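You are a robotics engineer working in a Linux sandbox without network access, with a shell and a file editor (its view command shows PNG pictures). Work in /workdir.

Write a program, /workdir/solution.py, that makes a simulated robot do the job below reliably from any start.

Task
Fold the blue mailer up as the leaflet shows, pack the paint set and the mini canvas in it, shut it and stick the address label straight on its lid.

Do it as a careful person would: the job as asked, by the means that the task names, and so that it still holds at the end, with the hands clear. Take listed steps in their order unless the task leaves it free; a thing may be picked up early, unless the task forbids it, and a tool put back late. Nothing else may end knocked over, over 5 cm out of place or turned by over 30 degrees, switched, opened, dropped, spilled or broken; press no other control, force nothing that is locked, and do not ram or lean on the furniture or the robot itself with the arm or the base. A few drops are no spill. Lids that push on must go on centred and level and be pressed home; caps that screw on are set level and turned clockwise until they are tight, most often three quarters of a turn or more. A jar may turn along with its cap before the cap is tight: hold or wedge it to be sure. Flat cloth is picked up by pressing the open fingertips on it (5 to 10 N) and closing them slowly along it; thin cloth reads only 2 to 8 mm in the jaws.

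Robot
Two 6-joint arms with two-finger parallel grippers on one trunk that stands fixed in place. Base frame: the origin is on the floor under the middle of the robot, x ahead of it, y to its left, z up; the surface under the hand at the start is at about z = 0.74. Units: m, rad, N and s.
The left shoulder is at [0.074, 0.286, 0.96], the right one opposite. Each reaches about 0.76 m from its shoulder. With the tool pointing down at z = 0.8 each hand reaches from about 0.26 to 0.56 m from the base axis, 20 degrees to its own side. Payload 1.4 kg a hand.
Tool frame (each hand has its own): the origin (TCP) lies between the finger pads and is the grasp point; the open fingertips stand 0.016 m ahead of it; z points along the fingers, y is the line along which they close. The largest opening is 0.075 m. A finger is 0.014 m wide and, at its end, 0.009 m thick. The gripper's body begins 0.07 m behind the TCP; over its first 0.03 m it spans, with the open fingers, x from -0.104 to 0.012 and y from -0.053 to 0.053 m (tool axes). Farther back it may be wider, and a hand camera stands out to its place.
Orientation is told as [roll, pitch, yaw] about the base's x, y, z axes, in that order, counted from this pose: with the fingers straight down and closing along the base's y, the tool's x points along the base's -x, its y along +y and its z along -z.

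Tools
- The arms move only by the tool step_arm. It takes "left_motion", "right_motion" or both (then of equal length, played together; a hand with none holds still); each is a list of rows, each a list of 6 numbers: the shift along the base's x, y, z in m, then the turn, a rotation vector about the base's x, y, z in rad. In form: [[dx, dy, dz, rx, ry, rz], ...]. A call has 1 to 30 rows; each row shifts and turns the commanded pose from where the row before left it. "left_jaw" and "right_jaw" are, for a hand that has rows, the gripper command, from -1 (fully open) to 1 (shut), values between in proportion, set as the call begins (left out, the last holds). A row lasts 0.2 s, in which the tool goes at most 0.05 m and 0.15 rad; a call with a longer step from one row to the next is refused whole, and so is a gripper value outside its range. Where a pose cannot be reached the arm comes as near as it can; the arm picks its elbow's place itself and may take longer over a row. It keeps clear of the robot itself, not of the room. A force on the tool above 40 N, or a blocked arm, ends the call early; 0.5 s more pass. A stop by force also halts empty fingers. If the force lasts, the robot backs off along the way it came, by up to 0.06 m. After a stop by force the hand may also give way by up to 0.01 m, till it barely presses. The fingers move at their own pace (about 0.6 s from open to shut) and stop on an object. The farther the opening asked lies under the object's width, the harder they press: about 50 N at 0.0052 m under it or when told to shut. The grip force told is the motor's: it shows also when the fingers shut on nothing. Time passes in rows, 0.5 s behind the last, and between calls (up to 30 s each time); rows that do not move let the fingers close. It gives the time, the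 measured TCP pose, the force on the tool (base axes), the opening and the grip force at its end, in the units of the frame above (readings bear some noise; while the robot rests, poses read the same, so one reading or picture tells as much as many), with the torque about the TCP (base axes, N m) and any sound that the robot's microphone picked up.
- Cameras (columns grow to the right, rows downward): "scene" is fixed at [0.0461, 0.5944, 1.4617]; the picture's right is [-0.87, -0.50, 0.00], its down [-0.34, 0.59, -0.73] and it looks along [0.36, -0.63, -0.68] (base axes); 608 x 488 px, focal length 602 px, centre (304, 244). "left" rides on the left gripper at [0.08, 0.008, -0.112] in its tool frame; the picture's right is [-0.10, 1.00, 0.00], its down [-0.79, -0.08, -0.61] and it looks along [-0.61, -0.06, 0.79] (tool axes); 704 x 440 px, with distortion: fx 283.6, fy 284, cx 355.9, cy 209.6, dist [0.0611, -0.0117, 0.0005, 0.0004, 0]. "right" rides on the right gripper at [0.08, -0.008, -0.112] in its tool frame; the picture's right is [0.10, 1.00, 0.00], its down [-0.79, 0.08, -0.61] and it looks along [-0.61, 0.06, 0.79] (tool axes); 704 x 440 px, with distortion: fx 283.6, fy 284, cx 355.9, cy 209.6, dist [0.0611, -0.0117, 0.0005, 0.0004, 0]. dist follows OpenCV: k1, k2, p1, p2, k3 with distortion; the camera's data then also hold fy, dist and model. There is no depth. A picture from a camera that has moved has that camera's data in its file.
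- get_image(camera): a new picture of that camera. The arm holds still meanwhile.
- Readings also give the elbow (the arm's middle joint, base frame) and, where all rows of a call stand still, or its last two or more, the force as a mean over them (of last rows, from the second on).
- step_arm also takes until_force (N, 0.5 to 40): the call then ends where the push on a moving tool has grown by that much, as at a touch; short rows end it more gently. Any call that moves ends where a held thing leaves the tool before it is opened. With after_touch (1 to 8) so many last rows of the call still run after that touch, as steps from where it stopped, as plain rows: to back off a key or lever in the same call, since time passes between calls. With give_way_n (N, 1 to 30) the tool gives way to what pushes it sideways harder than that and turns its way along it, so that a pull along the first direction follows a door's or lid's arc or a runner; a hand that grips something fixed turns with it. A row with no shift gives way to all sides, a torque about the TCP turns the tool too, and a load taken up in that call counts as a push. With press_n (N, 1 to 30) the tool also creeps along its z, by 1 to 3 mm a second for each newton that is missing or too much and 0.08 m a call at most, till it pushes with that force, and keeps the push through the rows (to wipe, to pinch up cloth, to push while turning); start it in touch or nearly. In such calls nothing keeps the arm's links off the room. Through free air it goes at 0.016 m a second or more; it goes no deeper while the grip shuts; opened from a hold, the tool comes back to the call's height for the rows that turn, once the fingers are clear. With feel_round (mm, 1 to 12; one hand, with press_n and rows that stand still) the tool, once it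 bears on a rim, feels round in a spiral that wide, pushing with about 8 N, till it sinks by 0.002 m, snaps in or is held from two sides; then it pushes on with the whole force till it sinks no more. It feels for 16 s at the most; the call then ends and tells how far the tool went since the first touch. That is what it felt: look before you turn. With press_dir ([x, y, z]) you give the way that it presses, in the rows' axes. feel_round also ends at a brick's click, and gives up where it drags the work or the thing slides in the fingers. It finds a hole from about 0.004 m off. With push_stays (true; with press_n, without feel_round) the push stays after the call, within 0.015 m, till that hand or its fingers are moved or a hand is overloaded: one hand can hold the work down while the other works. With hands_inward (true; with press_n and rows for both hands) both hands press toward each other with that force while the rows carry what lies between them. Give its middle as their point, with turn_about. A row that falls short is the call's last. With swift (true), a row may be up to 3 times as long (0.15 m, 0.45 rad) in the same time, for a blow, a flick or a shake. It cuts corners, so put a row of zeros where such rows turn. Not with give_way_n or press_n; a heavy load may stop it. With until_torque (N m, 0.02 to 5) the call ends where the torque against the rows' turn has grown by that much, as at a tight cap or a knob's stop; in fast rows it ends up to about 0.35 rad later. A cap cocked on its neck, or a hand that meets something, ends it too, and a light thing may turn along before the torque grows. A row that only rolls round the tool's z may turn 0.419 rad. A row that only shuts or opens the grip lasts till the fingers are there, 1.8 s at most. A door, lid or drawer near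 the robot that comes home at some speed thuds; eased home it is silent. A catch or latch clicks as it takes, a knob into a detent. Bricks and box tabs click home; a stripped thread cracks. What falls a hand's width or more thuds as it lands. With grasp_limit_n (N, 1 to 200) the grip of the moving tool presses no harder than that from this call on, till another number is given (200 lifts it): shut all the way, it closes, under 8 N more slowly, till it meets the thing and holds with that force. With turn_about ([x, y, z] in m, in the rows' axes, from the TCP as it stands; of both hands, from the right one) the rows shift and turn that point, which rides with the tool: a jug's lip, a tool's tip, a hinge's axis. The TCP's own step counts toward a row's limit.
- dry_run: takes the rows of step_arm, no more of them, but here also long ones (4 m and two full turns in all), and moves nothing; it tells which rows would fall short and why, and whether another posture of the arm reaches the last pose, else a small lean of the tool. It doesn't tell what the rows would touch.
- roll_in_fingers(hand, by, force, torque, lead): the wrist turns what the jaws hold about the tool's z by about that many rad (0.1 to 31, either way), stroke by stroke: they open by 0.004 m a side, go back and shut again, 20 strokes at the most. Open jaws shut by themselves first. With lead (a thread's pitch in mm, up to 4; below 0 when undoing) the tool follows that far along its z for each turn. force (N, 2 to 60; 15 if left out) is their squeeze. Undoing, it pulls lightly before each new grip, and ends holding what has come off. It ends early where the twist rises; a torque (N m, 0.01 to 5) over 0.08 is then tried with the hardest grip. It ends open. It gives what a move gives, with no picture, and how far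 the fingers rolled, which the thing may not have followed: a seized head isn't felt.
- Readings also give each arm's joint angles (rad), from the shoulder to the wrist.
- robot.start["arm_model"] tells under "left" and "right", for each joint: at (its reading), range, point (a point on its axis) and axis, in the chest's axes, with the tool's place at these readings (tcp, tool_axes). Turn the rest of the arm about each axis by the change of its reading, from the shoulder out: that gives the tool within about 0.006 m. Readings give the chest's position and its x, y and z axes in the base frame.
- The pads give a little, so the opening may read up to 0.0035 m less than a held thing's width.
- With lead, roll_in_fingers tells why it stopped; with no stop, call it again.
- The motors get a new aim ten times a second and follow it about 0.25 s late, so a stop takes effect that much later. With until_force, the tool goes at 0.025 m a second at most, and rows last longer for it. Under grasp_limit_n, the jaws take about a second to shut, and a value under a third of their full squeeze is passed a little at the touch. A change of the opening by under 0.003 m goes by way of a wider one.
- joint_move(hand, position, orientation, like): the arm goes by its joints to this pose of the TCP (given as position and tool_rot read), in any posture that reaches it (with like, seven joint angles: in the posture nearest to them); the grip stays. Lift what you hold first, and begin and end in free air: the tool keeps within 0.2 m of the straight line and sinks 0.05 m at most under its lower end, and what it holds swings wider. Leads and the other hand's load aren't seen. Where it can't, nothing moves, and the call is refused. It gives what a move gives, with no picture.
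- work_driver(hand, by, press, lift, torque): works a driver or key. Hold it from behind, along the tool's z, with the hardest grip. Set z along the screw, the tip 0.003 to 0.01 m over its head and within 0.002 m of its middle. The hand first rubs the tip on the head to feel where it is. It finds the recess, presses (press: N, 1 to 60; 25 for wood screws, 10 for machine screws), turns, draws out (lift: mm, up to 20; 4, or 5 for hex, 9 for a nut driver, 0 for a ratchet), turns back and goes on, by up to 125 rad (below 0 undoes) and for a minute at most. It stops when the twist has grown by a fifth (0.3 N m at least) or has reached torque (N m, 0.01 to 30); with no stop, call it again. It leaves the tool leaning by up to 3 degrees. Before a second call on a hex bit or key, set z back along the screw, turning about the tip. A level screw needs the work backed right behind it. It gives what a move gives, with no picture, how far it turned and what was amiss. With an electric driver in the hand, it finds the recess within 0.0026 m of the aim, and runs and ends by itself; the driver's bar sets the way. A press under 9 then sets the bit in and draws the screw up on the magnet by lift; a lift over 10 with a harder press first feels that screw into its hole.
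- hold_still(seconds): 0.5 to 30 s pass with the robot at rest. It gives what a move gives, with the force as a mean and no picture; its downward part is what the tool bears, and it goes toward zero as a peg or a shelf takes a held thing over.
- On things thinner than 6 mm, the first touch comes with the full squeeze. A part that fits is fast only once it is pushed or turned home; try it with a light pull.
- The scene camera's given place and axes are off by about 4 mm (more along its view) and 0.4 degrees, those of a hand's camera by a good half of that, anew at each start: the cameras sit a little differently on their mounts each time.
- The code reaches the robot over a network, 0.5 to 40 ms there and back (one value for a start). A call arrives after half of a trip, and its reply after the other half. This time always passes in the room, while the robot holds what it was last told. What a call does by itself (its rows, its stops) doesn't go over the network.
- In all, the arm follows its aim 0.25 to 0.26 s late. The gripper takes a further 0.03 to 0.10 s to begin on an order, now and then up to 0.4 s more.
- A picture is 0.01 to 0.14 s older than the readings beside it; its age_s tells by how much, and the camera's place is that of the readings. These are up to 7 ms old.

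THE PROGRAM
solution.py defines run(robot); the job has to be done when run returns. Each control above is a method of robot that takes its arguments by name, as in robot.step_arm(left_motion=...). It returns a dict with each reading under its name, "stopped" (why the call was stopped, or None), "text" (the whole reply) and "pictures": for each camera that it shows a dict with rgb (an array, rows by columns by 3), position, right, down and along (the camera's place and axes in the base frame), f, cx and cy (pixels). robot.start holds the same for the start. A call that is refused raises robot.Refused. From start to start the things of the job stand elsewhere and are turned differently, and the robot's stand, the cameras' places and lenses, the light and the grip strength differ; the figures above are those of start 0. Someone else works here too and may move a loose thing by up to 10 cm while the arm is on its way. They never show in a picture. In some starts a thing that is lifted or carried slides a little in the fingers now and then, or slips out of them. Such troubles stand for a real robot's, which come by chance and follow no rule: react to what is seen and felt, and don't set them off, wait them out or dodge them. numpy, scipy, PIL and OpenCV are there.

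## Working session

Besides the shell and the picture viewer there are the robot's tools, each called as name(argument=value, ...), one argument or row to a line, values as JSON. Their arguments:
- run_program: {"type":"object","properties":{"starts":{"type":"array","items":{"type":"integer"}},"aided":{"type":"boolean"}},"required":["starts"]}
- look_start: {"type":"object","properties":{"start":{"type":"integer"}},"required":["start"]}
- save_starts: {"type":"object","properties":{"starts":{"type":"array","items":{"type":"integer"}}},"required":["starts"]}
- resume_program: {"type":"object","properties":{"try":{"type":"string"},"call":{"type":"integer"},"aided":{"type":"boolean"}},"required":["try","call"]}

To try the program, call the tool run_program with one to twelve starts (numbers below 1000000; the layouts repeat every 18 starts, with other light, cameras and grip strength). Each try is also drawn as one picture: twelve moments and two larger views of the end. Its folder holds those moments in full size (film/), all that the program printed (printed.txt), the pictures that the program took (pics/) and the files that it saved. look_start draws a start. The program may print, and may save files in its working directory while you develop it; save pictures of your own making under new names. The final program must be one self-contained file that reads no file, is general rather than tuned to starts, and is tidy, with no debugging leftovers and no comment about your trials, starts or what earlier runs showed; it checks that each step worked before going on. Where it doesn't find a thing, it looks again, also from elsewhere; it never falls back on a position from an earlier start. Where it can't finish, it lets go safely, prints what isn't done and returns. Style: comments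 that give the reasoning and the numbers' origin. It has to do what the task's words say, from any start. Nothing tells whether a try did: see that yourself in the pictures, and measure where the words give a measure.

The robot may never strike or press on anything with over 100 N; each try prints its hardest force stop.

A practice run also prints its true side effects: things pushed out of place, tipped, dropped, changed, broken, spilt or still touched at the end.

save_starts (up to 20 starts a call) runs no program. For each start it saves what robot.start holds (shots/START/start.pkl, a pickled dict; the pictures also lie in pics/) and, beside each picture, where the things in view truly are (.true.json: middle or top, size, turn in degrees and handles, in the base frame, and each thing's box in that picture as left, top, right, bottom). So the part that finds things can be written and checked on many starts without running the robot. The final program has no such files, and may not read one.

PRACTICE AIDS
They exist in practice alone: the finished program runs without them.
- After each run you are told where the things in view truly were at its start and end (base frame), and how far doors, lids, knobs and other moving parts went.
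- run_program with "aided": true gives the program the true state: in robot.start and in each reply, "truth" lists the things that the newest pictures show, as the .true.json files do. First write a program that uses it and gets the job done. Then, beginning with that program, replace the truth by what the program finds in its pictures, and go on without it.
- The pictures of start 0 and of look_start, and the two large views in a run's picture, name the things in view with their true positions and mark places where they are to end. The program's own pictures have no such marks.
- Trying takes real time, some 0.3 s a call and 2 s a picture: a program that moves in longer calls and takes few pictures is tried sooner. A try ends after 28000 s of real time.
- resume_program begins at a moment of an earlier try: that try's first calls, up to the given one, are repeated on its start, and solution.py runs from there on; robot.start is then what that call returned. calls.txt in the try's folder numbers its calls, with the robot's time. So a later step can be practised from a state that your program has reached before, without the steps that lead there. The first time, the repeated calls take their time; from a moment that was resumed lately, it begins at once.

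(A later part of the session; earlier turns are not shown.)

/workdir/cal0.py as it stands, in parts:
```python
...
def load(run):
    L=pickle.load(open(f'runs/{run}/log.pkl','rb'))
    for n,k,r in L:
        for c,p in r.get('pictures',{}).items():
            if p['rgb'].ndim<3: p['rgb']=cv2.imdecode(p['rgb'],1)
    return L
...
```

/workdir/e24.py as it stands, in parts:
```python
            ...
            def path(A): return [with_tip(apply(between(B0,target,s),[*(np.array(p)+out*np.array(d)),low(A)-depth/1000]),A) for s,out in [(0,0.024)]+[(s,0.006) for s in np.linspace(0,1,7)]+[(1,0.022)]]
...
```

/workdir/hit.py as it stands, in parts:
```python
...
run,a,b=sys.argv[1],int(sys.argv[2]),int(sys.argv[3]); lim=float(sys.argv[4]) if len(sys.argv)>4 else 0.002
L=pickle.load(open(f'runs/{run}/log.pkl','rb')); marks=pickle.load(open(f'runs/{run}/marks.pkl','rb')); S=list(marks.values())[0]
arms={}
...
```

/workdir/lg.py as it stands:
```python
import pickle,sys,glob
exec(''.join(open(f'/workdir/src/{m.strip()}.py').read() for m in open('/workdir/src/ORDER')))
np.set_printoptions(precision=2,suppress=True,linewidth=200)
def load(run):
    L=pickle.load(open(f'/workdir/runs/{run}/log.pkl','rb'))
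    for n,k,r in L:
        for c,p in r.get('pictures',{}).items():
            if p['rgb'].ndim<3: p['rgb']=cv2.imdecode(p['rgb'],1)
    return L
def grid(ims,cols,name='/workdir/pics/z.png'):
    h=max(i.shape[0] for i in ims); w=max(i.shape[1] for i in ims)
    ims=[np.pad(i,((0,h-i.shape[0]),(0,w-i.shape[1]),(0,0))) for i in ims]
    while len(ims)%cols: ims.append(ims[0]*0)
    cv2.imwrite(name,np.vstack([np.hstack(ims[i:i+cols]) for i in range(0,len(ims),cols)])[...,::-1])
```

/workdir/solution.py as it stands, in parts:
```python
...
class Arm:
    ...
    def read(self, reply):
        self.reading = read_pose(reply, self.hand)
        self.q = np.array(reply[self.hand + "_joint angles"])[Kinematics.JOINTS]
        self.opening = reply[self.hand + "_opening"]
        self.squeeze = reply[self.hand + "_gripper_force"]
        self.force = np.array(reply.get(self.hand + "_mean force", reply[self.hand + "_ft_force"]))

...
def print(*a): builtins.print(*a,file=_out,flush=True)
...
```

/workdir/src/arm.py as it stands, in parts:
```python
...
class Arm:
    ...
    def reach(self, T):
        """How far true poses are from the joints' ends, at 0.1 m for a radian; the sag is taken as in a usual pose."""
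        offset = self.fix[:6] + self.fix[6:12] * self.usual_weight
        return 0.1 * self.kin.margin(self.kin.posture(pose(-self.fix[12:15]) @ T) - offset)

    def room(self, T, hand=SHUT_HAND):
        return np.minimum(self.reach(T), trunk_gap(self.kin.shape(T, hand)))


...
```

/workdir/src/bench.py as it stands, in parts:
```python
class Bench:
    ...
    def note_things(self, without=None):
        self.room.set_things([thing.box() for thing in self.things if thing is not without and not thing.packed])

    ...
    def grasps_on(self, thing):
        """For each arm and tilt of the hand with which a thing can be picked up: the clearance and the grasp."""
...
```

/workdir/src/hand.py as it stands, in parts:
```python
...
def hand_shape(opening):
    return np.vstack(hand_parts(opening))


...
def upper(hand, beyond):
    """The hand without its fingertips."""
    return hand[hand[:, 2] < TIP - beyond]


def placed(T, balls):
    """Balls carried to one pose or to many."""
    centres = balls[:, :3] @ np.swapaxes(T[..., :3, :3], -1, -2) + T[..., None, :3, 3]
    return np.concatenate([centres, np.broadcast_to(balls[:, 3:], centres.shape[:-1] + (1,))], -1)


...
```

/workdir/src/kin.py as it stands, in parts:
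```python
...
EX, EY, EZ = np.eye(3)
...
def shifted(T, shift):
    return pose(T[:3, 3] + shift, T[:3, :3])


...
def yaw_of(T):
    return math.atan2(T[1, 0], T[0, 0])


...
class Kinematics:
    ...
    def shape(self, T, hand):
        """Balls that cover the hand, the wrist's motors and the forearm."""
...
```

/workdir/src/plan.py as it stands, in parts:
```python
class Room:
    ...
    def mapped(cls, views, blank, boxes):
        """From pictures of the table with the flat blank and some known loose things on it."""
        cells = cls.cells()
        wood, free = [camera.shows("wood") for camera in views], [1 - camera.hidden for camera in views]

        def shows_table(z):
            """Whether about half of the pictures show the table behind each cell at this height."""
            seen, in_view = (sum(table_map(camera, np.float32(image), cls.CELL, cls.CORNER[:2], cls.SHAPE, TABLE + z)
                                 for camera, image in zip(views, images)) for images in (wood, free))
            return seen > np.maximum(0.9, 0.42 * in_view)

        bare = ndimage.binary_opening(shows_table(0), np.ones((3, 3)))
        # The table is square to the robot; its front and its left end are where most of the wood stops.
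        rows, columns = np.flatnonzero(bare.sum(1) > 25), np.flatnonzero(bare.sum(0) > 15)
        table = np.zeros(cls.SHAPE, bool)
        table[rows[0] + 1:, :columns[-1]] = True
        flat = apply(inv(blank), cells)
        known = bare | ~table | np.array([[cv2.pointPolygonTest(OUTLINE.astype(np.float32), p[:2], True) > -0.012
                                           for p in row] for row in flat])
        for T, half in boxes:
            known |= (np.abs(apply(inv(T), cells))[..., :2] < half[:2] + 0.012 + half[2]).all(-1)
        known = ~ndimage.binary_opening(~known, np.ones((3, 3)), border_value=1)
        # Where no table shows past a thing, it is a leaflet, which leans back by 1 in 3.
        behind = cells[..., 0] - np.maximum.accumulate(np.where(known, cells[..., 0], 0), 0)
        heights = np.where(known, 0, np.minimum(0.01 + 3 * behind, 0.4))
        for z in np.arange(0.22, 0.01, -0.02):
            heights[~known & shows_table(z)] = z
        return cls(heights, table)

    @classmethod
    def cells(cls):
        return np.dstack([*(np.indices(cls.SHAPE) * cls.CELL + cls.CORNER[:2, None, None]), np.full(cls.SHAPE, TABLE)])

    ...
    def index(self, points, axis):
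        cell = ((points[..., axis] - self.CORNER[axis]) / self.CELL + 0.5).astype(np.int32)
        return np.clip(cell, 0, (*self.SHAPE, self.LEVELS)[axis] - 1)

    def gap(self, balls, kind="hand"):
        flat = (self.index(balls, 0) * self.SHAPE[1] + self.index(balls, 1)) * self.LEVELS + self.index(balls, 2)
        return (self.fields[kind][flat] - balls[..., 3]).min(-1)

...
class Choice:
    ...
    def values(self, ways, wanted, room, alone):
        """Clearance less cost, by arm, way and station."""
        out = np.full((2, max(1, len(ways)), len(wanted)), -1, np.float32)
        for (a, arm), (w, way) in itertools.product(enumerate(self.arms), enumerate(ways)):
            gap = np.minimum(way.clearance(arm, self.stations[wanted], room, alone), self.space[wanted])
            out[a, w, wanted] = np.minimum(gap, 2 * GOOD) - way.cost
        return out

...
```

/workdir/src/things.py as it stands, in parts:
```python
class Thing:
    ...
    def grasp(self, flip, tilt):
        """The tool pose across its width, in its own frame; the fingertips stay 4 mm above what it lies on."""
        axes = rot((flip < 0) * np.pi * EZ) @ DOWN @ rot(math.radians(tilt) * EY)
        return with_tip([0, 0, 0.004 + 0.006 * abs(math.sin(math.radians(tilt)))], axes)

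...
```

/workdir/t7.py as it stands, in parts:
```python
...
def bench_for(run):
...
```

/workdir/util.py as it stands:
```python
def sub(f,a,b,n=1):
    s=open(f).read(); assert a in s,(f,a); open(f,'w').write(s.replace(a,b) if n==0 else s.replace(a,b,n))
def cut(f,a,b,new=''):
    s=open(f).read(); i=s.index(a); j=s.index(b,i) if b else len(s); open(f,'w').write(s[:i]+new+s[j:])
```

```bash
cd /workdir; ls runs/082_start34; head -3 runs/082_start34/calls.txt; wc -l runs/082_start34/calls.txt; paste <(head -537 runs/081_start34/calls.txt) <(head -537 runs/082_start34/calls.txt) | awk '{d=$2-$6; if (d-last>0.15||last-d>0.15) print; last=d}' | head -20; head -30 runs/081_start34/out.txt | cut -c1-170; ls runs | tail -40 | tr '\n' ' '
```

```text
calls.txt
film
film.png
log.pkl
out.txt
pics
printed.txt
solution.py
1 2.9 s step_arm
2 5.1 s step_arm
3 5.1 s get_image
574 runs/082_start34/calls.txt
20 20.5 s step_arm	20 20.5 s step_arm
36 36.0 s step_arm	36 35.8 s step_arm
53 55.0 s step_arm	53 55.0 s step_arm
55 57.0 s step_arm	55 57.2 s step_arm
77 90.7 s step_arm	77 91.4 s step_arm
78 92.1 s step_arm	78 92.4 s step_arm
79 94.0 s step_arm	79 94.1 s step_arm
85 99.8 s step_arm	85 100.1 s step_arm
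86 100.7 s step_arm	86 101.5 s step_arm
91 107.2 s step_arm	91 107.2 s step_arm
93 109.6 s step_arm	93 109.7 s step_arm
94 110.9 s joint_move	94 110.4 s joint_move
100 117.1 s step_arm	100 116.1 s step_arm
102 120.8 s step_arm	102 120.9 s step_arm
106 124.7 s step_arm	106 124.2 s step_arm
107 125.9 s step_arm	107 125.0 s step_arm
108 127.2 s step_arm	108 125.7 s step_arm
110 129.3 s step_arm	110 127.5 s step_arm
111 130.1 s step_arm	111 128.7 s step_arm
112 131.3 s joint_move	112 130.2 s joint_move
calibration 34 35 [1.15 1.05 0.82 1.01 1.57 1.3 ]
== mark a 71
  t 74 cpu 13
-- crease the front flap left (-30, -1) None
   look fw=18 [0.377, 0.031] -41.0   
   look fw=31 [0.376, 0.03] -41.0   
  stop 2 stopped in row 2 (left hand): the force on the tool passed its limit at 40 
   look fw=66 [0.377, 0.033] -42.0   
  stop 2 stopped in row 1 (left hand): the force on the tool passed its limit at 40 
   held -45.45 [-40.9 -16.4   8. ] [ 2. -1. 28.] 9.4 18 fw=140 lfe=-8 rfe=-8 [0.381, 0.038] -43.0   
   look fw=81 lfe=-1 rfe=-1 [0.382, 0.04] -43.0   
  stop 2 stopped in row 1 (left hand): the force on the tool passed its limit at 40 
   held -61.148 [-45.1 -19.6  16. ] [ 2. -5. 22.] 15.5 1 fw=127 lfe=-8 rfe=-8 [0.387, 0.047] -45.0  stopped (left hand): the force on the tool passed its limit at 40 N (t
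   look fw=85 [0.383, 0.044] -45.0   
   held -62.2 [-44.8 -19.5  17.4] [-1. -2.  3.] 15.8 2 fw=128 [0.386, 0.048] -46.0   
   look fw=85 [0.385, 0.046] -45.0   
station [ 0.34 -0.  ] -38 [   19.06    28.      28.   -1000.      22.74 -1000.  ] 45.478
!! left hand out of reach, approached as far as the arm can: row 11 (row 11: joint 4 at its end (1 is at the shoulder); short by 0.012 m and 0.017 rad)
   look  [0.385, 0.046] -45.0   
-- crease the tuck flap left (-25, 1) None
   look tf=22 [0.388, 0.046] -44.0   
   look tf=34 [0.39, 0.047] -44.0   
   look tf=63 [0.388, 0.042] -44.0   
station [ 0.39 -0.02] -44 [   24.2     28.      19.73 -1000.   -1000.  ] 42.44
   look  [0.389, -0.016] -44.0   
-- crease the top flap right (-22, -1) None
   look riw=20 [0.39, -0.018] -44.0   
   look riw=34 [0.39, -0.018] -43.0   
   look riw=39 rwt=39 [0.389, -0.018] -43.0   
-- crease the front flap left (-30, -1) None
075_start8 076_start11 076_start15 076_start2 076_start4 076_start5 076_start8 077_start11 077_start15 077_start2 077_start4 077_start5 077_start8 078_start1 078_start10 078_start11 078_start14 078_start15 078_start2 078_start4 078_start5 078_start8 079_start10 079_start11 079_start15 079_start2 079_start4 080_start10 080_start15 080_start2 080_start4 080_start5 081_start21 081_start24 081_start25 081_start27 081_start31 081_start34 081_start35 082_start34 
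```

View /workdir/runs/082_start34/film.png

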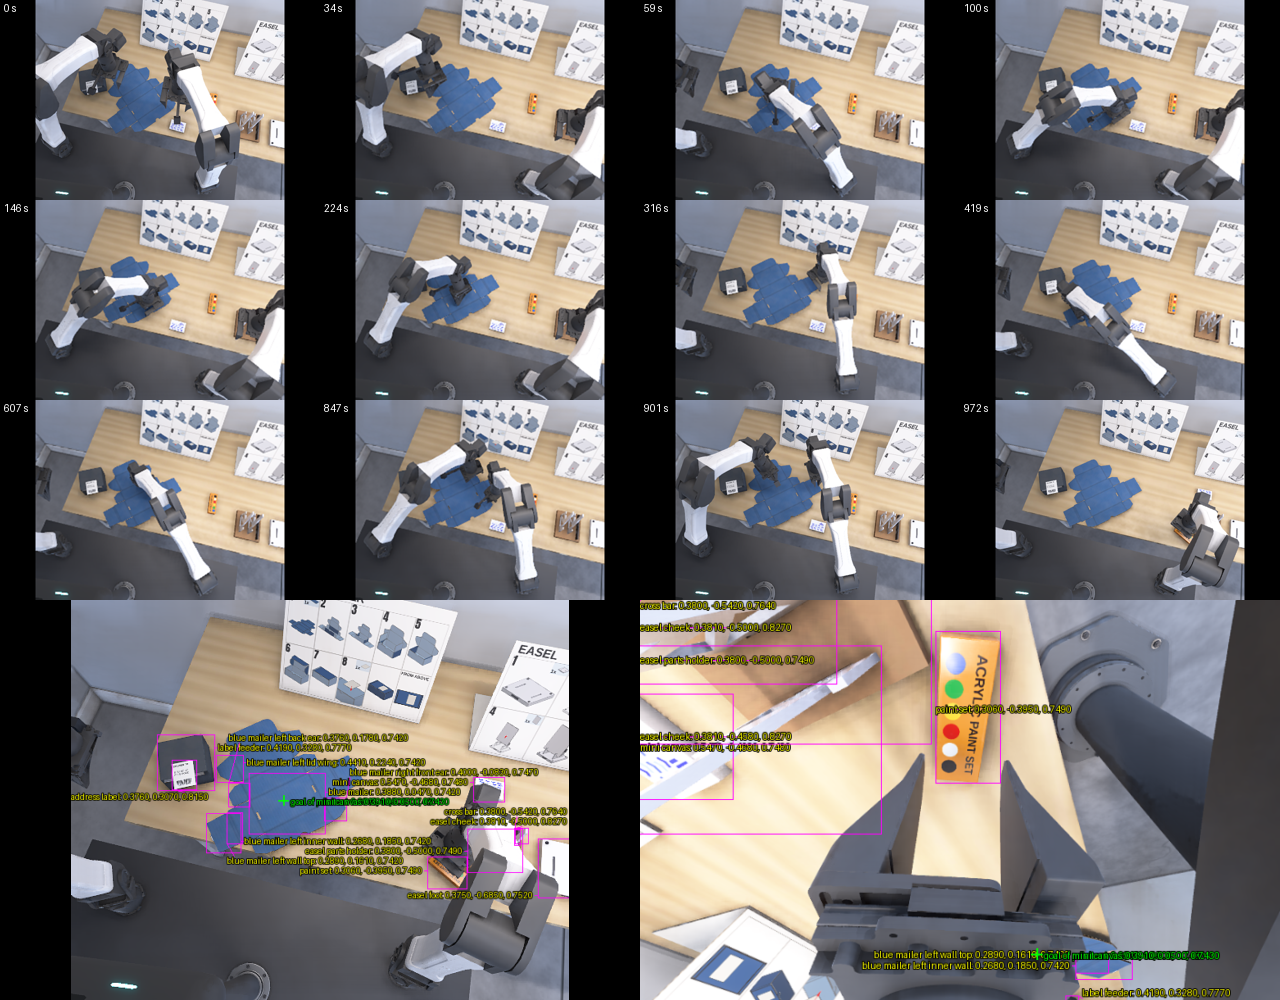

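```bash
cd /workdir; python3 - <<'EOF'
import os,re,glob
last=None
for d in sorted(glob.glob('runs/*')):
    try:
        s=open(d+'/solution.py').read(); n0=re.findall(r'N0=(\d+)',s); L=open(d+'/calls.txt').read().split('\n')[:-1]
        t0=os.path.getmtime(d+'/solution.py'); t1=os.path.getmtime(d+'/calls.txt')
        n=int(n0[-1]) if n0 else 0
        if n: print(d[5:],n,len(L),L[n-1].split()[1],L[-1].split()[1],'since last',round(t1-last) if last else 0, end=' | ')
        last=t1
    except Exception as e: pass
EOF
echo; for d in runs/080_* runs/081_*; do echo $d $(grep -c " stop " $d/out.txt) $(grep -c joint_move $d/calls.txt); done
```

```text
014_start7 68 102 144.0 179.4 since last 0 | 021_start7 78 121 101.6 214.0 since last 0 | 022_start7 78 84 101.6 110.5 since last 0 | 024_start7 17 59 22.7 126.6 since last 0 | 025_start7 57 88 96.2 116.1 since last 0 | 028_start10 61 65 74.7 82.3 since last 0 | 030_start10 61 69 74.7 87.2 since last 0 | 031_start10 61 65 74.7 82.6 since last 0 | 032_start10 61 80 74.7 97.5 since last 0 | 033_start10 67 103 84.8 110.7 since last 0 | 034_start10 103 124 110.6 129.2 since last 0 | 035_start10 103 132 110.6 136.5 since last 0 | 036_start10 61 128 74.7 145.7 since last 0 | 037_start10 69 149 84.5 237.8 since last 0 | 038_start10 69 193 84.5 231.7 since last 0 | 039_start10 69 166 84.5 203.8 since last 0 | 040_start10 69 105 84.5 124.3 since last 0 | 041_start10 69 90 84.5 104.4 since last 0 | 042_start10 69 124 84.5 133.8 since last 0 | 043_start10 69 122 84.5 132.8 since last 0 | 044_start10 122 133 133.4 144.7 since last 0 | 045_start10 122 233 133.4 208.2 since last 0 | 046_start10 122 227 133.4 220.7 since last 0 | 047_start10 227 241 217.0 234.1 since last 0 | 048_start10 122 189 133.4 199.4 since last 0 | 049_start10 122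 199 133.4 202.5 since last 0 | 050_start10 122 209 133.4 211.4 since last 0 | 051_start10 122 232 133.4 240.8 since last 0 | 052_start10 122 232 133.4 235.0 since last 0 | 053_start10 232 285 236.3 277.9 since last 0 | 054_start10 122 209 133.4 207.5 since last 0 | 055_start10 69 247 84.5 287.5 since last 0 | 056_start10 69 301 84.5 371.2 since last 0 | 057_start10 69 188 84.5 310.9 since last 0 | 058_start10 69 495 84.5 651.9 since last 0 | 059_start10 495 555 637.8 757.4 since last 0 | 060_start10 69 413 84.5 660.0 since last 0 | 061_start10 69 313 84.5 483.1 since last 0 | 062_start10 286 481 401.1 616.8 since last 0 | 063_start10 69 468 84.5 714.5 since last 0 | 064_start10 69 109 84.5 139.9 since last 0 | 065_start10 109 129 141.7 178.6 since last 0 | 066_start10 129 174 178.1 231.1 since last 0 | 068_start10 69 325 84.5 462.3 since last 0 | 069_start10 325 502 463.9 787.8 since last 0 | 070_start10 325 329 463.9 471.7 since last 0 | 071_start10 325 600 463.9 912.9 since last 0 | 072_start10 69 227 84.5 619.8 since last 0 | 082_start34 563 574 945.9 972.3 since last 0 | 
runs/080_start10 2 4
runs/080_start15 1 6
runs/080_start2 12 24
runs/080_start4 1 8
runs/080_start5 5 17
runs/081_start21 3 13
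runs/081_start24 2 10
runs/081_start25 4 14
runs/081_start27 0 0
runs/081_start31 1 5
runs/081_start34 5 15
runs/081_start35 3 7
```

```bash
cd /workdir; cat tr.py | head -20; grep -c get_image runs/081_start{21,24,25,31,34,35}/calls.txt; for s in 21 24 35; do grep -E "^--|^station|^!!|^==|^  t |stop|aside" runs/081_start$s/out.txt | cut -c1-110; done
```

```text
exec(open('lg.py').read())
L=load(sys.argv[1]); a,b=int(sys.argv[2]),int(sys.argv[3])
for n,k,r in L[1:]:
    if a<=r['n']<=b:
        if n=='step_arm':
            h='left' if 'left_motion' in k else 'right'
            print(r['n'],h[0],len(k[h+'_motion']),{a:(round(b,2) if isinstance(b,float) else b) for a,b in k.items() if 'motion' not in a},np.array(r[h+'_position'])*1000,np.round(r[h+'_ft_force']),round(r[h+'_opening']*1000,1),(r['stopped'] or '')[:60])
        else: print(r['n'],n,k)
runs/081_start21/calls.txt:117
runs/081_start24/calls.txt:103
runs/081_start25/calls.txt:105
runs/081_start31/calls.txt:99
runs/081_start34/calls.txt:117
runs/081_start35/calls.txt:115
== mark a 69
  t 69 cpu 12
-- crease the front flap right (-30, -1) None
  stop 2 stopped in row 2 (right hand): the force on the tool passed its limit at 40
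   held -62.2 [-38.7  -8.8  14.4] [ 3. -1. 26.] 15.5 2 fw=158 lfe=-66 rfe=-66 [0.442, -0.014] 51.0  stopped (r
-- crease the tuck flap right (-25, 1) None
-- crease the wing flap left (163.7, -1) None
station [ 0.41 -0.07] 40 [-1000.      21.      26.58] 30.878
-- crease the wing flap left (163.7, 1) None
-- crease the top flap right (-22, 1) None
station [ 0.35 -0.12] 33 [24.59] 31.975
-- crease the top flap right (-22, -1) None
  stop 1 stopped in row 10 (right hand): the force on the tool passed its limit at 4
  stop 1 stopped in row 9 (right hand): the force on the tool passed its limit at 40
== mark b 399
  t 554 cpu 20
station [ 0.39 -0.11] -35 [   20.99 -1000.  ] 35.56
-- turn a front ear in right (-44.9, 0.022, 1, 8) ((('outer', -1), -118, 0), (130, 14), 270)
station [ 0.44 -0.09] 56 [24.06] 36.56
-- turn a front ear in right (17.2, 0.0807369741824096, 1, -7) ((('outer', 1), 118, 0), (50, 26), 0)
-- fold the back wall left (25, -1, -20) (('floor', -45, -18), (-90.0, 4.0), 180)
== mark c 473
  t 731 cpu 37
station [ 0.38 -0.07] 47 [ 21.52 -73.02] 29.732
-- turn a back ear in left (-5.299999999999997, 0.0807369741824096, -1, -7) ((('outer', -1), -118, 0), (130, 1
station [ 0.42 -0.07] 92 [25.72] 31.828
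-- turn a back ear in right (-5.200000000000003, 0.0807369741824096, 1, 0) ((('outer', 1), 118, 0), (0, 14), 9
== mark d 517
  t 820 cpu 42
station [ 0.4  -0.09] 106 [22.09] 27.732
-- roll a side wall over left (26, 1, 0) (('floor', -43, 15), (160, 18), 120) {'front': 86, 'back': 89, "('win
!! a side wall doesn't stay up
-- roll a side wall over left (26, 1, 0) (('floor', -43, -20), (180, 27), 180) {'front': 84, 'back': 89, "('wi
== mark f1 604
  t 935 cpu 49
station [ 0.43 -0.07] 103 [21.13] 34.014
-- roll a side wall over right (16, -1, 0) (('floor', 28, -20), (0, 27), 0) {'front': 85, 'back': 89, "('wing'
!! a side wall doesn't stay up
-- roll a side wall over right (16, -1, 0) (('floor', 28, -20), (0, 27), 0) {'front': 85, 'back': 89, "('wing'
!! a side wall doesn't stay up
== mark f-1 652
  t 1006 cpu 55
== mark a 71
  t 72 cpu 12
-- crease the top flap right (-22, -1) None
station [ 0.44 -0.11] 42 [   19.74    25.73 -1000.      23.36    19.06] 67.17
-- crease the front flap right (-30, -1) None
  stop 2 stopped in row 2 (right hand): the force on the tool passed its limit at 40
-- crease the tuck flap right (25, 1) None
station [ 0.35 -0.14] 13 [   21.35    28.   -1000.  ] 32.928
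-- crease the wing flap left (163.7, 1) None
station [ 0.34 -0.14] 16 [   22. -1000.] 26.4
-- crease the top flap right (-22, -1) None
station [ 0.44 -0.15] 32 [22.65] 31.828
-- crease the wing flap left (163.7, -1) None
== mark b 368
  t 509 cpu 22
station [ 0.4  -0.11] -19 [   21.29 -1000.  ] 33.464
-- turn a front ear in right (-38.8, 0.022, 1, -7) ((('outer', -1), -118, 0), (130, 14), 90)
station [0.3  0.04] -108 [23.03] 43.56
-- turn a front ear in left (1.2999999999999972, 0.0807369741824096, -1, -7) ((('outer', 1), 118, 0), (50, 14)
station [0.42 0.02] 173 [11.88] 40.364
-- fold the back wall right (25, 1, -20) (('floor', 45, -18), (-21.80140948635181, 10.770329614269007), 0)
== mark c 450
  t 705 cpu 42
station [0.41 0.02] 143 [-1000.      21.04] 29.0
-- turn a back ear in right (-4.5, 0.0807369741824096, 1, -7) ((('outer', 1), 118, 0), (50, 14), 90)
station [0.34 0.13] 84 [23.] 37.489
-- turn a back ear in left (-4.399999999999999, 0.0807369741824096, -1, -7) ((('outer', -1), -118, 0), (130, 1
== mark d 494
  t 800 cpu 46
-- roll a side wall over left (26, 1, 0) (('floor', -43, 15), (160, 18), 120) {'front': 88, 'back': 88, "('win
!! a side wall doesn't stay up
-- roll a side wall over left (26, 1, 0) (('floor', -43, 15), (160, 18), 120) {'front': 89, 'back': 87, "('win
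!! a side wall doesn't stay up
== mark f1 536
  t 858 cpu 50
-- roll a side wall over right (26, -1, 0) (('floor', 28, 15), (20, 27), 60) {'front': 89, 'back': 87, "('wing
!! the right hand can't reach [0.3  0.01 0.86]
station [0.34 0.14] 93 [25.74] 26.414
-- roll a side wall over right (26, -1, 0) ((('outer', 1), 118, 0), (50, 14), 90) {'front': 89, 'back': 86, "(
  stop 0 stopped in row 1 (right hand): the force on the tool passed its limit at 40
!! stopped in row 1 (right hand): the force on the tool passed its limit at 40 N (the readings are from after 
== mark f-1 589
  t 926 cpu 55
== mark a 71
  t 72 cpu 12
-- crease the top flap right (22, -1) None
station [ 0.32 -0.04] -135 [   28.      15.5     28.   -1000.      23.76] 52.21
-- crease the front flap right (-30, 1) None
  stop 2 stopped in row 2 (right hand): the force on the tool passed its limit at 40
  stop 2 stopped in row 1 (right hand): the force on the tool passed its limit at 40
  stop 2 stopped in row 1 (right hand): the force on the tool passed its limit at 40
-- crease the top flap left (-22, 1) None
-- crease the front flap right (30, 1) None
station [ 0.26 -0.16] -76 [23. 23. 23.] 37.074
-- crease the tuck flap right (-25, -1) None
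station [ 0.46 -0.19] 81 [25.5  25.06] 62.02
-- crease the wing flap right (163.7, 1) None
-- crease the wing flap right (163.7, -1) None
== mark b 387
  t 570 cpu 21
station [ 0.42 -0.06] 86 [20.51 20.51] 37.043
-- turn a front ear in left (-25.1, 0.04747791639863416, -1, 18) ((('outer', -1), -118, 0), (130, 14), 90)
station [ 0.37 -0.06] -169 [21.86] 40.243
-- turn a front ear in left (-45.0, 0.022, -1, -14) ((('outer', 1), 118, 0), (0, 0), 90)
station [ 0.39 -0.05] 175 [11.21] 27.732
-- fold the back wall right (25, 1, 0) (('floor', 25, -18), (-90.0, 4.0), 0)
== mark c 471
  t 757 cpu 38
station [ 0.38 -0.02] 153 [-1000.      21.47] 28.828
-- turn a back ear in right (-5.299999999999997, 0.0807369741824096, 1, -7) ((('outer', 1), 118, 0), (-50, 14)
station [ 0.39 -0.02] 70 [25.3] 36.0
-- turn a back ear in left (-5.200000000000003, 0.0807369741824096, -1, -7) ((('outer', -1), -118, 0), (130, 1
== mark d 515
  t 851 cpu 43
-- roll a side wall over left (26, 1, 0) (('floor', -28, 15), (160, 27), 120) {'front': 88, 'back': 88, "('win
== mark f1 579
  t 928 cpu 46
-- roll a side wall over right (16, -1, 0) (('floor', 28, -5), (-20, 27), -20) {'front': 89, 'back': 87, "('wi
!! a side wall doesn't stay up
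aside paint set [ 0.35 -0.39] right (1, 0) [ 0.34 -0.46]
```

```bash
cd /workdir; python3 - <<'EOF'
import pickle,numpy as np
for run in ('081_start21','081_start35'):
    L=pickle.load(open(f'runs/{run}/log.pkl','rb'))
    t=0; tot={}; rows=0; gaps=0
    for name,k,r in L[1:]:
        if 't' not in r: continue
        dt=r['t']-t; t=r['t']
        n=len(k.get('left_motion') or k.get('right_motion') or [])
        a=tot.setdefault(name,[0,0,0]); a[0]+=1; a[1]+=dt; a[2]+=n
    print(run,{k:(v[0],round(v[1]),v[2]) for k,v in tot.items()})
L=pickle.load(open(f'runs/081_start35/log.pkl','rb')); t=0
for name,k,r in L[70:135]:
    if 't' not in r: print(r['n'],name,end=' | '); continue
    n=len(k.get('left_motion') or k.get('right_motion') or [])
    print(r['n'],name[:4],n,round(r['t']-t,1),'STOP'*bool(r.get('stopped')),end=' | '); t=r['t']
EOF
```

```text
081_start21 {'step_arm': (506, 832, 2240), 'joint_move': (13, 10, 0), 'hold_still': (16, 164, 0)}
081_start35 {'step_arm': (474, 816, 2127), 'joint_move': (7, 6, 0), 'hold_still': (15, 162, 0)}
70 get_image | 71 step 12 72.3  | 72 step 1 8.1  | 73 step 7 2.0  | 74 step 3 1.1  | 75 step 2 0.9  | 76 step 2 1.0  | 77 step 2 5.7  | 78 step 2 0.9  | 79 step 6 2.0  | 80 step 3 1.1  | 81 step 7 1.9  | 82 get_image | 83 step 1 0.8  | 84 step 2 1.0  | 85 step 2 0.9  | 86 step 2 0.9  | 87 step 6 1.8  | 88 step 3 1.1  | 89 step 7 2.2  | 90 get_image | 91 step 1 1.2  | 92 step 2 1.8  | 93 step 2 0.9  | 94 step 2 0.9  | 95 step 2 1.0  | 96 step 2 1.0  | 97 step 2 0.9  | 98 step 2 0.9  | 99 step 8 2.2  | 100 step 6 1.7  | 101 step 3 1.1  | 102 get_image | 103 step 3 1.2  | 104 step 3 2.5  | 105 step 3 1.2  | 106 step 3 2.5  | 107 step 10 2.5  | 108 step 3 2.4  | 109 step 2 1.0  | 110 get_image | 111 step 12 3.1  | 112 step 3 1.1  | 113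 step 2 0.9  | 114 step 2 1.1  | 115 step 2 1.5  | 116 step 2 0.9  | 117 step 6 1.9  | 118 step 3 1.1  | 119 step 7 1.9  | 120 get_image | 121 step 1 0.8  | 122 step 2 0.9  | 123 step 2 0.8 STOP | 124 join 0 0.7  | 125 join 0 0.7  | 126 step 1 0.9  | 127 step 2 0.9  | 128 step 6 1.7  | 129 step 3 1.2  | 130 step 7 1.9  | 131 get_image | 132 step 1 0.8  | 133 step 2 0.9  | 134 step 2 1.9  | 
```

```bash
cd /workdir; cat t7.py t7all.sh; cat src/survey.py src/see.py
```

```text
exec(open('sv.py').read()); import os
def bench_for(run):
    f=f'/tmp/room_{run}.pkl'
    if not os.path.exists(f) and not os.path.exists(f'runs/{run}/survey.pkl'):
        e=pickle.load(open(f'runs/{run}/marks.pkl','rb'))['a']['extra']; pickle.dump((e['B'],e['heights'].astype(float),e['table'],e['things']),open(f,'wb'))
    if not os.path.exists(f):
        blank,views,truth=survey(run)
        for c in views:
            if c.hand:
                for part in hand_parts(0.075)[:3]: c.hide(placed(c.T@inv(rig.arms[c.hand].lens()),part))
        things=loose_things()
        for t in things: t.find(views)
        room=Room.mapped(views,blank,[t.box() for t in things]); pickle.dump((blank,room.heights,room.table,[t.T for t in things]),open(f,'wb'))
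    blank,h,tb,Ts=pickle.load(open(f,'rb')); b=Bench(rig); b.mailer=Mailer(blank); b.room=Room(h,tb)
    for t,T in zip(b.things,Ts): t.T=T
    b.room.set_things([t.box() for t in b.things])
    def slide(arm,way,st): print(' slide',arm.hand[0],way.how[0],len(st),end=''); b.mailer=b.mailer.moved(st[-1])
    b.slide=slide; b.look=lambda a=None:None; b.park=lambda *a:None
    return b
def fake(f): return lambda s,b,*a: setattr(b,'mailer',f(s,b.mailer)) or print(' <'+s.name.split(' ',2)[-1]+'>',end='')
Crease.run=fake(lambda s,m: m.folded({s.flap:95 if s.goal else s.enough+7}|({("front ear",1):-35,("front ear",-1):-35} if s.flap=='front' else {}) if s.end==s.flap else {s.flap:37,s.end:37}))
BackWall.run=fake(lambda s,m: m.folded({"back": 90, "lid": -56, "tuck": 30,("back ear",1):-45,("back ear",-1):-45})); Ear.run=fake(lambda s,m: m.folded({s.ear:86}))
RollOver.run=fake(lambda s,m: with_side(m,s.side,90,270).folded({('front ear',s.side):90,('back ear',s.side):90,'front':90,'back':90}))
BendTuck.run=fake(lambda s,m: m.folded({'tuck':80,'lid':-58})); Shut.run=fake(lambda s,m: m.folded({'tuck':90,'lid':90}))
def pk(s,b,arm,way,*a): s.thing.packed=True; b.note_things(); print(' <',s.name,arm.hand,way.how,'>',end='')
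Pack.run=pk
def lb(s,b,arm,way,holder,hold): s.label.packed=True; print(' <label',arm.hand,way.how,hold.how,round(math.degrees(yaw_of(s.place))),'>',end='')
StickLabel.run=lb; SmoothLabel.run=fake(lambda s,m:m)
def carry(b,thing,arm,flip,tilt,goal,lift): print(' aside',thing.name,thing.T[:2,3],goal[:2,3],arm.hand,tilt,end=''); thing.T=goal; b.note_things()
Bench.carry=carry
def debug(*a):
    if a[0]=='station' and os.environ.get('V'): print(a[1:],end='')
if __name__=='__main__':
  for run in sys.argv[1:]:
    b=bench_for(run); t=time.time(); print('\n',run,end='')
    try:
        while b.make_room(0.03): pass
        b.do(creases()); b.do([Ear('front',s) for s in (1,-1)]); b.do([BackWall()])
        b.do([Ear('back',s) for s in (1,-1)])
        b.do([RollOver(s) for s in (1,-1)])
        for s in (BendTuck(),Pack(b,b.goods[0],0),Pack(b,b.goods[1],0.018),Shut()): b.do([s])
        b.do([StickLabel(b,0),StickLabel(b,180)]); b.do([SmoothLabel()])
    except Trouble as e: print(' !!',e)
    print(' time',round(time.time()-t),flush=True)
import resource; print('MB',resource.getrusage(0).ru_maxrss//1024)
(timeout 560 python3 t7.py 073_start2 073_start5 073_start11 074_start0 074_start1 > /tmp/a.txt 2>&1 &  timeout 560 python3 t7.py 073_start12 074_start4 074_start8 074_start10 074_start14 074_start15 > /tmp/b.txt 2>&1; wait)
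cat /tmp/a.txt /tmp/b.txt | tr -d '\n' | sed 's/ 07[34]_/\n/g' | sed -E 's/<[a-z]* flap>//g; s/<label[^>]*>/<label>/; s/ slide [lr] (\([^)]*\)|[a-z]*) [0-9]*/./g; s/aside ([a-z])[a-z ]*\[[^]]*\] \[[^]]*\] [a-z]* -?[0-9]*/A\1/g; s/ +/ /g; s/<front ear in>/fe/g; s/<back ear in>/be/g; s/<side wall over>/R/g; s/<back wall>/B/; s/< pack the ([a-z])[^>]*>/P\1/g' | cut -c1-220


def parked(arm):
    """Out of the cameras' way, above everything that stands on the table."""
    return pose([0.25, arm.side * 0.42, 0.98], DOWN)


def attitude(arm, yaw=0, outward=0, back=0):
    """Tool axes: turned inward by yaw, the wrist then leaning to its own side and to the robot (degrees)."""
    lean = np.radians([-arm.side * outward, -back, 0])
    return rot(lean) @ rot(np.radians(-arm.side * yaw) * EZ) @ DOWN


# The attitudes span those in which the hands later work; every other one is taken from higher up.
SURVEY_ATTITUDES = [(0, 0, 0), (0, 25, -15), (0, 45, 0), (-45, 35, 0), (-70, 15, 10), (-45, 0, 0), (0, -20, 10),
                    (0, 0, 35), (45, 30, 25), (85, 0, 30), (90, 35, 0), (90, 0, 0), (45, 15, -20), (40, 0, 0)]


def survey_pose(arm, lens, blank, axes, clearance):
    """The pose in this attitude from which the hand's camera sees most of the blank's rim."""
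    height = TABLE + clearance - (OPEN_HAND[:, :3] @ axes.T)[:, 2].min()
    rim = apply(blank, RIM[::4])
    # The leaflet stands just behind the blank.
    farthest = max(0.50, rim[:, 0].max())
    options = []
    for x, y in itertools.product(np.arange(0.22, 0.47, 0.03), np.arange(-0.08, 0.27, 0.03)):
        T = pose([x, arm.side * y, height], axes)
        shape = placed(T, OPEN_HAND)
        if shape[:, 0].max() < farthest and trunk_gap(shape) > 0.04:
            pixels = lens.project(rim, T @ arm.mount)
            # The gripper hides the picture's lower half; a view from nearer the middle is sharper.
            seen = lens.inside(pixels, 15) & (pixels[:, 1] < 250)
            options.append((-seen.mean() + 0.5 * np.linalg.norm(T[:2, 3] - rim[:, :2].mean(0)), x, y, T))
    for *_, T in sorted(options)[:25]:
        if arm.kin.margin(arm.kin.posture(T)) > 0.08:
            return T
    return None


def fit_calibration(rig, sightings, blank):
    """Both arms' calibrations and the blank's pose, from camera poses that were seen against the blank."""
    arms = list(rig.arms.values())
    size = len(Arm.SPREAD)
    weights = {id(c): c.arm.weight(c.q) for c, _, _ in sightings if c.arm}
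    whiten = [np.linalg.inv(np.linalg.cholesky(covariance)) for _, _, covariance in sightings]

    def unpack(z):
        fixes = {arm: Arm.USUAL + Arm.SPREAD * z[3 + k * size:3 + (k + 1) * size] for k, arm in enumerate(arms)}
        return on_table(*(np.r_[blank[:2, 3], yaw_of(blank)] + 0.05 * z[:3])), fixes

    def errors(z):
        place, fixes = unpack(z)
        out = [z]
        for (camera, seen, _), W in zip(sightings, whiten):
            arm, T = camera.arm, camera.given
            if arm:
                T = arm.correction(camera.q, fixes[arm], weights[id(camera)]) @ camera.reading @ arm.lens(fixes[arm])
            d = inv(place @ seen) @ T
            out.append(W @ np.r_[d[:3, 3], cv2.Rodrigues(d[:3, :3])[0].ravel()])
        return np.concatenate(out)

    z, left_over, _ = least_squares(errors, np.zeros(3 + 2 * size), 1e-3, 4.0, 3)
    place, fixes = unpack(z)
    for arm in arms:
        command = arm.solve(arm.aim)[0]
        arm.fix = fixes[arm]
        arm.aim = arm.correction(arm.q) @ command
    return place, left_over[len(z):].reshape(-1, 6)


def calibrate(bench):
    """Finds the flat blank and uses it as the target on which both arms are calibrated. Gives it and all the views."""
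    rig, arms = bench.rig, bench.arms
    start = [Camera(p) for p in rig.robot.start["pictures"].values()]
    bench.park()
    views = [rig.look(name) for name in ("scene",) + HANDS]
    blank, quality = find_blank(start + views)
    if quality < 0.5:
        raise Trouble("the flat mailer isn't to be seen")
    for arm in arms:
        lens = Camera(rig.robot.start["pictures"][arm.hand])
        # The first two views are of the things on the arm's own side.
        poses = [pose([0.36, arm.side * 0.33, 0.96], attitude(arm, -40)), pose([0.36, arm.side * 0.2, 0.96], attitude(arm, 40))]
        # 0.1 m clears the label feeder, the tallest thing near the blank.
        poses += [survey_pose(arm, lens, blank, attitude(arm, *angles), 0.15 - 0.05 * (k % 4 > 0))
                  for k, angles in enumerate(SURVEY_ATTITUDES)]
        for T in poses:
            if T is not None:
                with contextlib.suppress(Trouble):
                    bench.travel(arm, T)
                    views.append(rig.look(arm.hand))
        bench.park(arm)
    sightings = []
    for camera in views:
        found = locate_camera(camera, blank, 0.12 if camera.arm else 0.02)
        if found:
            # How far the scene camera's given pose may be off.
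            given = np.diag([0.004, 0.004, 0.008, 0.007, 0.007, 0.007]) ** 2 * (camera.arm is None)
            sightings.append((camera, found[0], found[1] + given))
    blank, errors = fit_calibration(rig, sightings, blank)
    for camera in views[1:]:
        camera.T = camera.arm.correction(camera.q) @ camera.reading @ camera.arm.lens()
    for camera, seen, _ in sightings:
        camera.T = blank @ seen
    debug('calibration', len(sightings), len(views), np.sqrt((errors ** 2).mean(0)))
    return blank, views


class Camera:
    """A picture with its lens, and the pose (columns: right, down, along) it was taken from."""

    def __init__(self, picture):
        self.rgb = np.asarray(picture["rgb"])
        self.f = np.array([picture["f"], picture.get("fy", picture["f"])])
        # The given centre counts from the picture's corner, numpy from the first pixel's middle.
        self.centre = np.array([picture["cx"], picture["cy"]]) - 0.5
        self.dist = np.array(picture.get("dist", np.zeros(5)), float)
        axes = np.array([picture["right"], picture["down"], picture["along"]], float).T
        self.T = pose(picture["position"], Rotation.from_matrix(axes).as_matrix())
        self.given, self.arm = self.T, None
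        self.hidden, self.colours = np.zeros(self.rgb.shape[:2], np.uint8), {}

    @property
    def chroma(self):
        return self.rgb[..., 2].astype(np.float32) - self.rgb[..., 0]

    @property
    def blue(self):
        return self.chroma / (self.rgb[..., 2].astype(np.float32) + self.rgb[..., 0] + 20)

    def shows(self, colour):
        """1 where the picture has a colour, else 0. The limits lie between what the things show in any light."""
        if not self.colours:
            blue, light = self.blue, self.rgb.max(-1)
            # Colour casts and glare differ, so the other colours are told from the table as it looks in this picture.
            table = np.median(np.r_[blue[(blue < -0.06) & (light > 85)][::7], -0.12])
            warm = blue < 0.5 * table
            grey, orange = ~warm & (blue < 0.2), (blue < 1.4 * table - 0.04) & (light > 85)
            masks = {"card": blue > 0.22, "wood": warm & ~orange & (light > 85), "orange": orange,
                     "white": grey & (light > 135), "dark": grey & (light < 125)}
            self.colours = {name: np.packbits(mask & (self.hidden == 0)) for name, mask in masks.items()}
        return np.unpackbits(self.colours[colour], count=self.hidden.size).reshape(self.hidden.shape).astype(np.float32)

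    def hide(self, balls):
        """Marks what lies behind the hull of some balls."""
        depth = (balls[:, :3] - self.T[:3, 3]) @ self.T[:3, 2]
        balls = balls[depth > 0.02]
        # The balls cut the corners of the fingers' roots, which are nearest to the hand's camera.
        margin = np.interp(depth[depth > 0.02], [0.08, 0.14], [0.008, 0.002])[:, None, None]
        if len(balls):
            ring = np.array([(math.cos(a), math.sin(a), 0) for a in np.arange(8) * np.pi / 4]) @ self.T[:3, :3].T
            pixels = self.project(balls[:, None, :3] + (balls[:, None, 3:] + margin) * ring).reshape(-1, 2)
            cv2.fillConvexPoly(self.hidden, cv2.convexHull(pixels.astype(np.int32)), 1)

    def project(self, points, T=None):
        T = self.T if T is None else T
        p = (np.asarray(points, float) - T[:3, 3]) @ T[:3, :3]
        z = np.maximum(p[..., 2], 1e-3)
        x, y = p[..., 0] / z, p[..., 1] / z
        k1, k2, p1, p2, k3 = self.dist
        r2 = np.minimum(x * x + y * y, 3.0)   # the polynomial holds inside the picture only
        g = 1 + r2 * (k1 + r2 * (k2 + r2 * k3))
        out = np.stack([x * g + 2 * p1 * x * y + p2 * (r2 + 2 * x * x),
                        y * g + p1 * (r2 + 2 * y * y) + 2 * p2 * x * y], -1)
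        return out * self.f + self.centre

    def rays(self, pixels):
        K = np.array([[self.f[0], 0, self.centre[0]], [0, self.f[1], self.centre[1]], [0, 0, 1]])
        p = cv2.undistortPoints(np.asarray(pixels, float).reshape(-1, 1, 2), K, self.dist).reshape(-1, 2)
        return np.c_[p, np.ones(len(p))] @ self.T[:3, :3].T

    def on_plane(self, pixels, z):
        d = self.rays(pixels)
        return self.T[:3, 3] + d * ((z - self.T[2, 3]) / d[:, 2])[:, None]

    def inside(self, pixels, border=2):
        h, w = self.rgb.shape[:2]
        return ((pixels[..., 0] > border) & (pixels[..., 0] < w - 1 - border)
                & (pixels[..., 1] > border) & (pixels[..., 1] < h - 1 - border))


def sample(image, pixels):
    p = np.asarray(pixels, np.float32)
    flat = p.reshape(-1, p.shape[-2], 2) if p.ndim > 2 else p[None]
    out = cv2.remap(image, flat[..., 0], flat[..., 1], cv2.INTER_LINEAR, borderMode=cv2.BORDER_REPLICATE)
    return out.reshape(p.shape[:-1] + image.shape[2:])
```

```bash
cd /workdir; cat > /tmp/cc.py <<'EOF'
import pickle,glob,numpy as np
from scipy import ndimage
for f in sorted(glob.glob('/tmp/room_*.pkl'),key=lambda f:int(f.split('start')[1][:-4])%18):
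    blank,h,tb,Ts=pickle.load(open(f,'rb')); lab,n=ndimage.label(h>0); out=[]
    for k in range(1,n+1):
        i,j=np.nonzero(lab==k)
        if len(i)<400: out.append(f'{len(i)}:{h[i,j].max()*100:.0f}@{i.mean()*.007:.2f},{j.mean()*.007-.77:.2f}')
    print(int(f.split('start')[1][:-4])%18,'canvas',Ts[1][:2,3].round(2),' '.join(out))
EOF
python3 /tmp/cc.py; python3 - <<'EOF'
import json,glob
for f in glob.glob('/workdir/shots/[0-2]/pics/*scene*.true.json'):
    d=json.load(open(f)); d=d if isinstance(d,list) else d.get('things',d)
    print([(t['name'],t.get('centre'),t.get('size')) for t in d if 'mailer' not in t['name']]); break
EOF
```

```text
0 canvas [ 0.5  -0.33] 9:8@0.23,-0.56 9:2@0.24,-0.41 37:2@0.53,-0.38 28:12@0.61,0.42
1 canvas [ 0.35 -0.34] 15:8@0.26,-0.57 24:4@0.28,-0.49 28:2@0.31,-0.44 9:2@0.34,-0.40 166:39@0.59,0.31
2 canvas [ 0.25 -0.45] 15:14@0.21,-0.58 12:2@0.23,-0.53 9:2@0.27,-0.51 84:26@0.63,0.31
3 canvas [ 0.35 -0.29] 9:2@0.39,-0.32 113:39@0.53,0.37
4 canvas [ 0.46 -0.3 ] 23:6@0.21,-0.52 60:6@0.22,-0.44 15:2@0.26,-0.40 40:10@0.39,-0.43 55:24@0.60,0.37
5 canvas [ 0.44 -0.15] 16:22@0.31,-0.42 16:2@0.34,-0.35 15:7@0.56,0.48
6 canvas [ 0.35 -0.35] 39:4@0.39,-0.41 225:40@0.60,0.34
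7 canvas [ 0.41 -0.43] 233:22@0.29,-0.47 12:2@0.26,-0.31 193:24@0.41,-0.55 250:40@0.70,0.30
8 canvas [ 0.32 -0.24] 27:12@0.26,-0.43 298:40@0.68,0.43
9 canvas [ 0.36 -0.43] 24:10@0.31,-0.29 9:2@0.42,-0.45 39:7@0.62,0.31 12:2@0.70,-0.41
10 canvas [ 0.26 -0.41] 36:8@0.45,-0.65 75:8@0.53,-0.61
11 canvas [ 0.45 -0.28] 
12 canvas [ 0.66 -0.36] 9:2@0.30,-0.32 21:2@0.34,-0.49 203:26@0.44,-0.58 12:18@0.41,-0.66 48:2@0.70,-0.41
13 canvas [ 0.39 -0.32] 
14 canvas [ 0.24 -0.45] 15:7@0.18,-0.46 104:30@0.54,0.31
15 canvas [ 0.36 -0.31] 120:22@0.18,-0.40 24:5@0.52,-0.59
16 canvas [ 0.29 -0.16] 170:26@0.38,-0.48 9:7@0.50,0.43
17 canvas [ 0.24 -0.42] 156:20@0.18,-0.47 37:5@0.18,-0.32 136:22@0.29,-0.58 9:8@0.39,-0.54 35:16@0.43,-0.55
[('paint set', [0.399, -0.403, 0.749], [0.11, 0.038, 0.018]), ('mini canvas', [0.26, -0.441, 0.748], [0.076, 0.051, 0.017]), ('address label', [0.471, 0.217, 0.815], [0.054, 0.07, 0.0]), ('easel cheek', [0.331, -0.558, 0.827], [0.005, 0.088, 0.162])]
```

```bash
cd /workdir; python3 - <<'EOF'
from util import *
sub('src/plan.py','''            heights[~known & shows_table(z)] = z
''','''            heights[~known & shows_table(z)] = z
        # Shadows make small, low patches.
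        patches, count = ndimage.label(heights > 0)
        shadow = (ndimage.maximum(heights, patches, range(count + 1)) < 0.045) & (np.bincount(patches.ravel()) < 60)
        heights[shadow[patches]] = 0
''')
import pickle,glob,numpy as np
from scipy import ndimage
for f in glob.glob('/tmp/room_*.pkl'):
    blank,heights,tb,Ts=pickle.load(open(f,'rb'))
    patches, count = ndimage.label(heights > 0)
    shadow = (ndimage.maximum(heights, patches, range(count + 1)) < 0.045) & (np.bincount(patches.ravel()) < 60)
    heights[shadow[patches]] = 0
    pickle.dump((blank,heights,tb,Ts),open(f,'wb'))
EOF
mkdir -p rooms; cp /tmp/room_*.pkl rooms/; ls rooms | tr '\n' ' '; cat sv.py | head -20
cat > t8.py <<'EOF'
import sys; args=sys.argv[1:]; sys.argv=sys.argv[:1]
exec(open('t7.py').read().split("if __name__")[0]); import glob
for f in sorted(glob.glob('/tmp/room_*.pkl'),key=lambda f:int(f.split('start')[1][:-4])%18):
    run=f[10:-4]; b=bench_for(run)
    for thing in b.goods:
        g=b.grasps_on(thing); best=max([v[0] for v in g.values()]+[0])
        if best<0.012:
            b.note_things(without=thing); out=[]
            for arm,tilt,flip in itertools.product(b.arms[1:],range(-48,49,12),(1,-1)):
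                G=thing.T@thing.grasp(flip,tilt); P=np.array([shifted(G,0.075*EZ),G]); sh=hand_shape(2*thing.half[1]+0.02)
                r=arm.reach(P); rm=b.room.gap(arm.kin.shape(P,sh),arm.hand); mg=b.mailer.gap(placed(P,upper(sh,0.006))).min()+0.004
                out.append((min(np.nan_to_num(r,nan=-1).min(),rm.min(),mg),tilt,flip,(r*1000).round(),(rm*1000).round(),round(mg*1000)))
            out.sort(key=lambda o:-o[0]); b.note_things()
            print(int(run.split('start')[1])%18,thing.name,thing.T[:2,3],round(math.degrees(yaw_of(thing.T))),'other',b.goods[1-b.goods.index(thing)].T[:2,3],round(best*1000),[o[1:] for o in out[:3]])
EOF
python3 t8.py 2>&1 | sed 's/array//g; s/  */ /g'
```

```text
room_073_start11.pkl room_073_start12.pkl room_073_start2.pkl room_073_start5.pkl room_074_start0.pkl room_074_start1.pkl room_074_start10.pkl room_074_start14.pkl room_074_start15.pkl room_074_start4.pkl room_074_start8.pkl room_081_start21.pkl room_081_start24.pkl room_081_start25.pkl room_081_start27.pkl room_081_start31.pkl room_081_start34.pkl room_081_start35.pkl exec(open('st.py').read())
def survey(run):
    Lg=load(run); blank,Ts,fix,truth=pickle.load(open(f'runs/{run}/survey.pkl','rb'))
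    views=[Camera(p) for n,k,r in Lg[1:] for c,p in r.get('pictures',{}).items()][:len(Ts)]
    for c,(T,h) in zip(views,Ts): c.T=T; c.hand=h
    return blank,views,truth
9 canvas [ 0.36 -0.43] 107 other [ 0.51 -0.41] 0 [(24, 1, ([8., 8.]), ([ 2., -1.]), 72), (12, 1, ([-1., -1.]), ([2., 2.]), 93), (-12, -1, ([90., 92.]), ([ -8., -11.]), 128)]
10 canvas [ 0.26 -0.41] 148 other [ 0.5 -0.4] 0 [(0, -1, ([79., 69.]), ([16., -6.]), 146), (12, -1, ([62., 89.]), ([22., -6.]), 148), (24, -1, ([41., 64.]), ([23., -6.]), 149)]
13 canvas [ 0.39 -0.32] 101 other [ 0.34 -0.2 ] 0 [(-36, -1, ([53., 53.]), ([23., 2.]), 73), (-24, -1, ([65., 65.]), ([29., 2.]), 103), (-12, 1, ([26., 26.]), ([5., 2.]), 119)]
17 canvas [ 0.24 -0.42] 51 other [ 0.35 -0.39] 0 [(12, 1, ([68., 60.]), ([19., 2.]), 71), (24, 1, ([74., 71.]), ([19., 2.]), 54), (-36, -1, ([1., 1.]), ([ 4., -6.]), 74)]
```

```bash
cd /workdir; cat > /tmp/v.py <<'EOF'
import pickle,numpy as np,cv2,glob
rows=[]
for run in ('081_start27','074_start10','081_start31','081_start35'):
    blank,h,tb,Ts=pickle.load(open(f'/tmp/room_{run}.pkl','rb'))
    im=np.uint8(np.clip(h*1500,0,255)); im=cv2.cvtColor(np.where(h>0,np.maximum(im,60),0).astype(np.uint8),cv2.COLOR_GRAY2BGR); im[~tb]=(80,0,0)
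    S=5; im=cv2.resize(im,None,fx=S,fy=S,interpolation=cv2.INTER_NEAREST)
    for T,half in zip(Ts,((0.055,0.019),(0.038,0.0255))):
        P=np.array([[a*half[0],b*half[1],0,1] for a,b in ((1,1),(1,-1),(-1,-1),(-1,1))])@T.T
        cv2.polylines(im,[np.int32(np.c_[(P[:,1]+.77)/.007+.5,P[:,0]/.007+.5]*S)],True,(0,255,255))
    im=im[15*S:95*S,10*S:100*S][::-1,::-1]
    f=sorted(glob.glob(f'runs/{run}/pics/*right.png'))
    L=pickle.load(open(f'runs/{run}/log.pkl','rb')); P=[r['pictures']['right'] for n,k,r in L[1:] if 'right' in r.get('pictures',{})]
    p=cv2.imdecode(P[1]['rgb'],1)[...,::-1]
    rows.append(np.hstack([cv2.resize(im,(338,300)),cv2.resize(p,(480,300))]))
cv2.imwrite('pics/z.png',np.vstack([np.hstack(rows[:2]),np.hstack(rows[2:])]))
EOF
python3 /tmp/v.py
```

```text
(no output)
```

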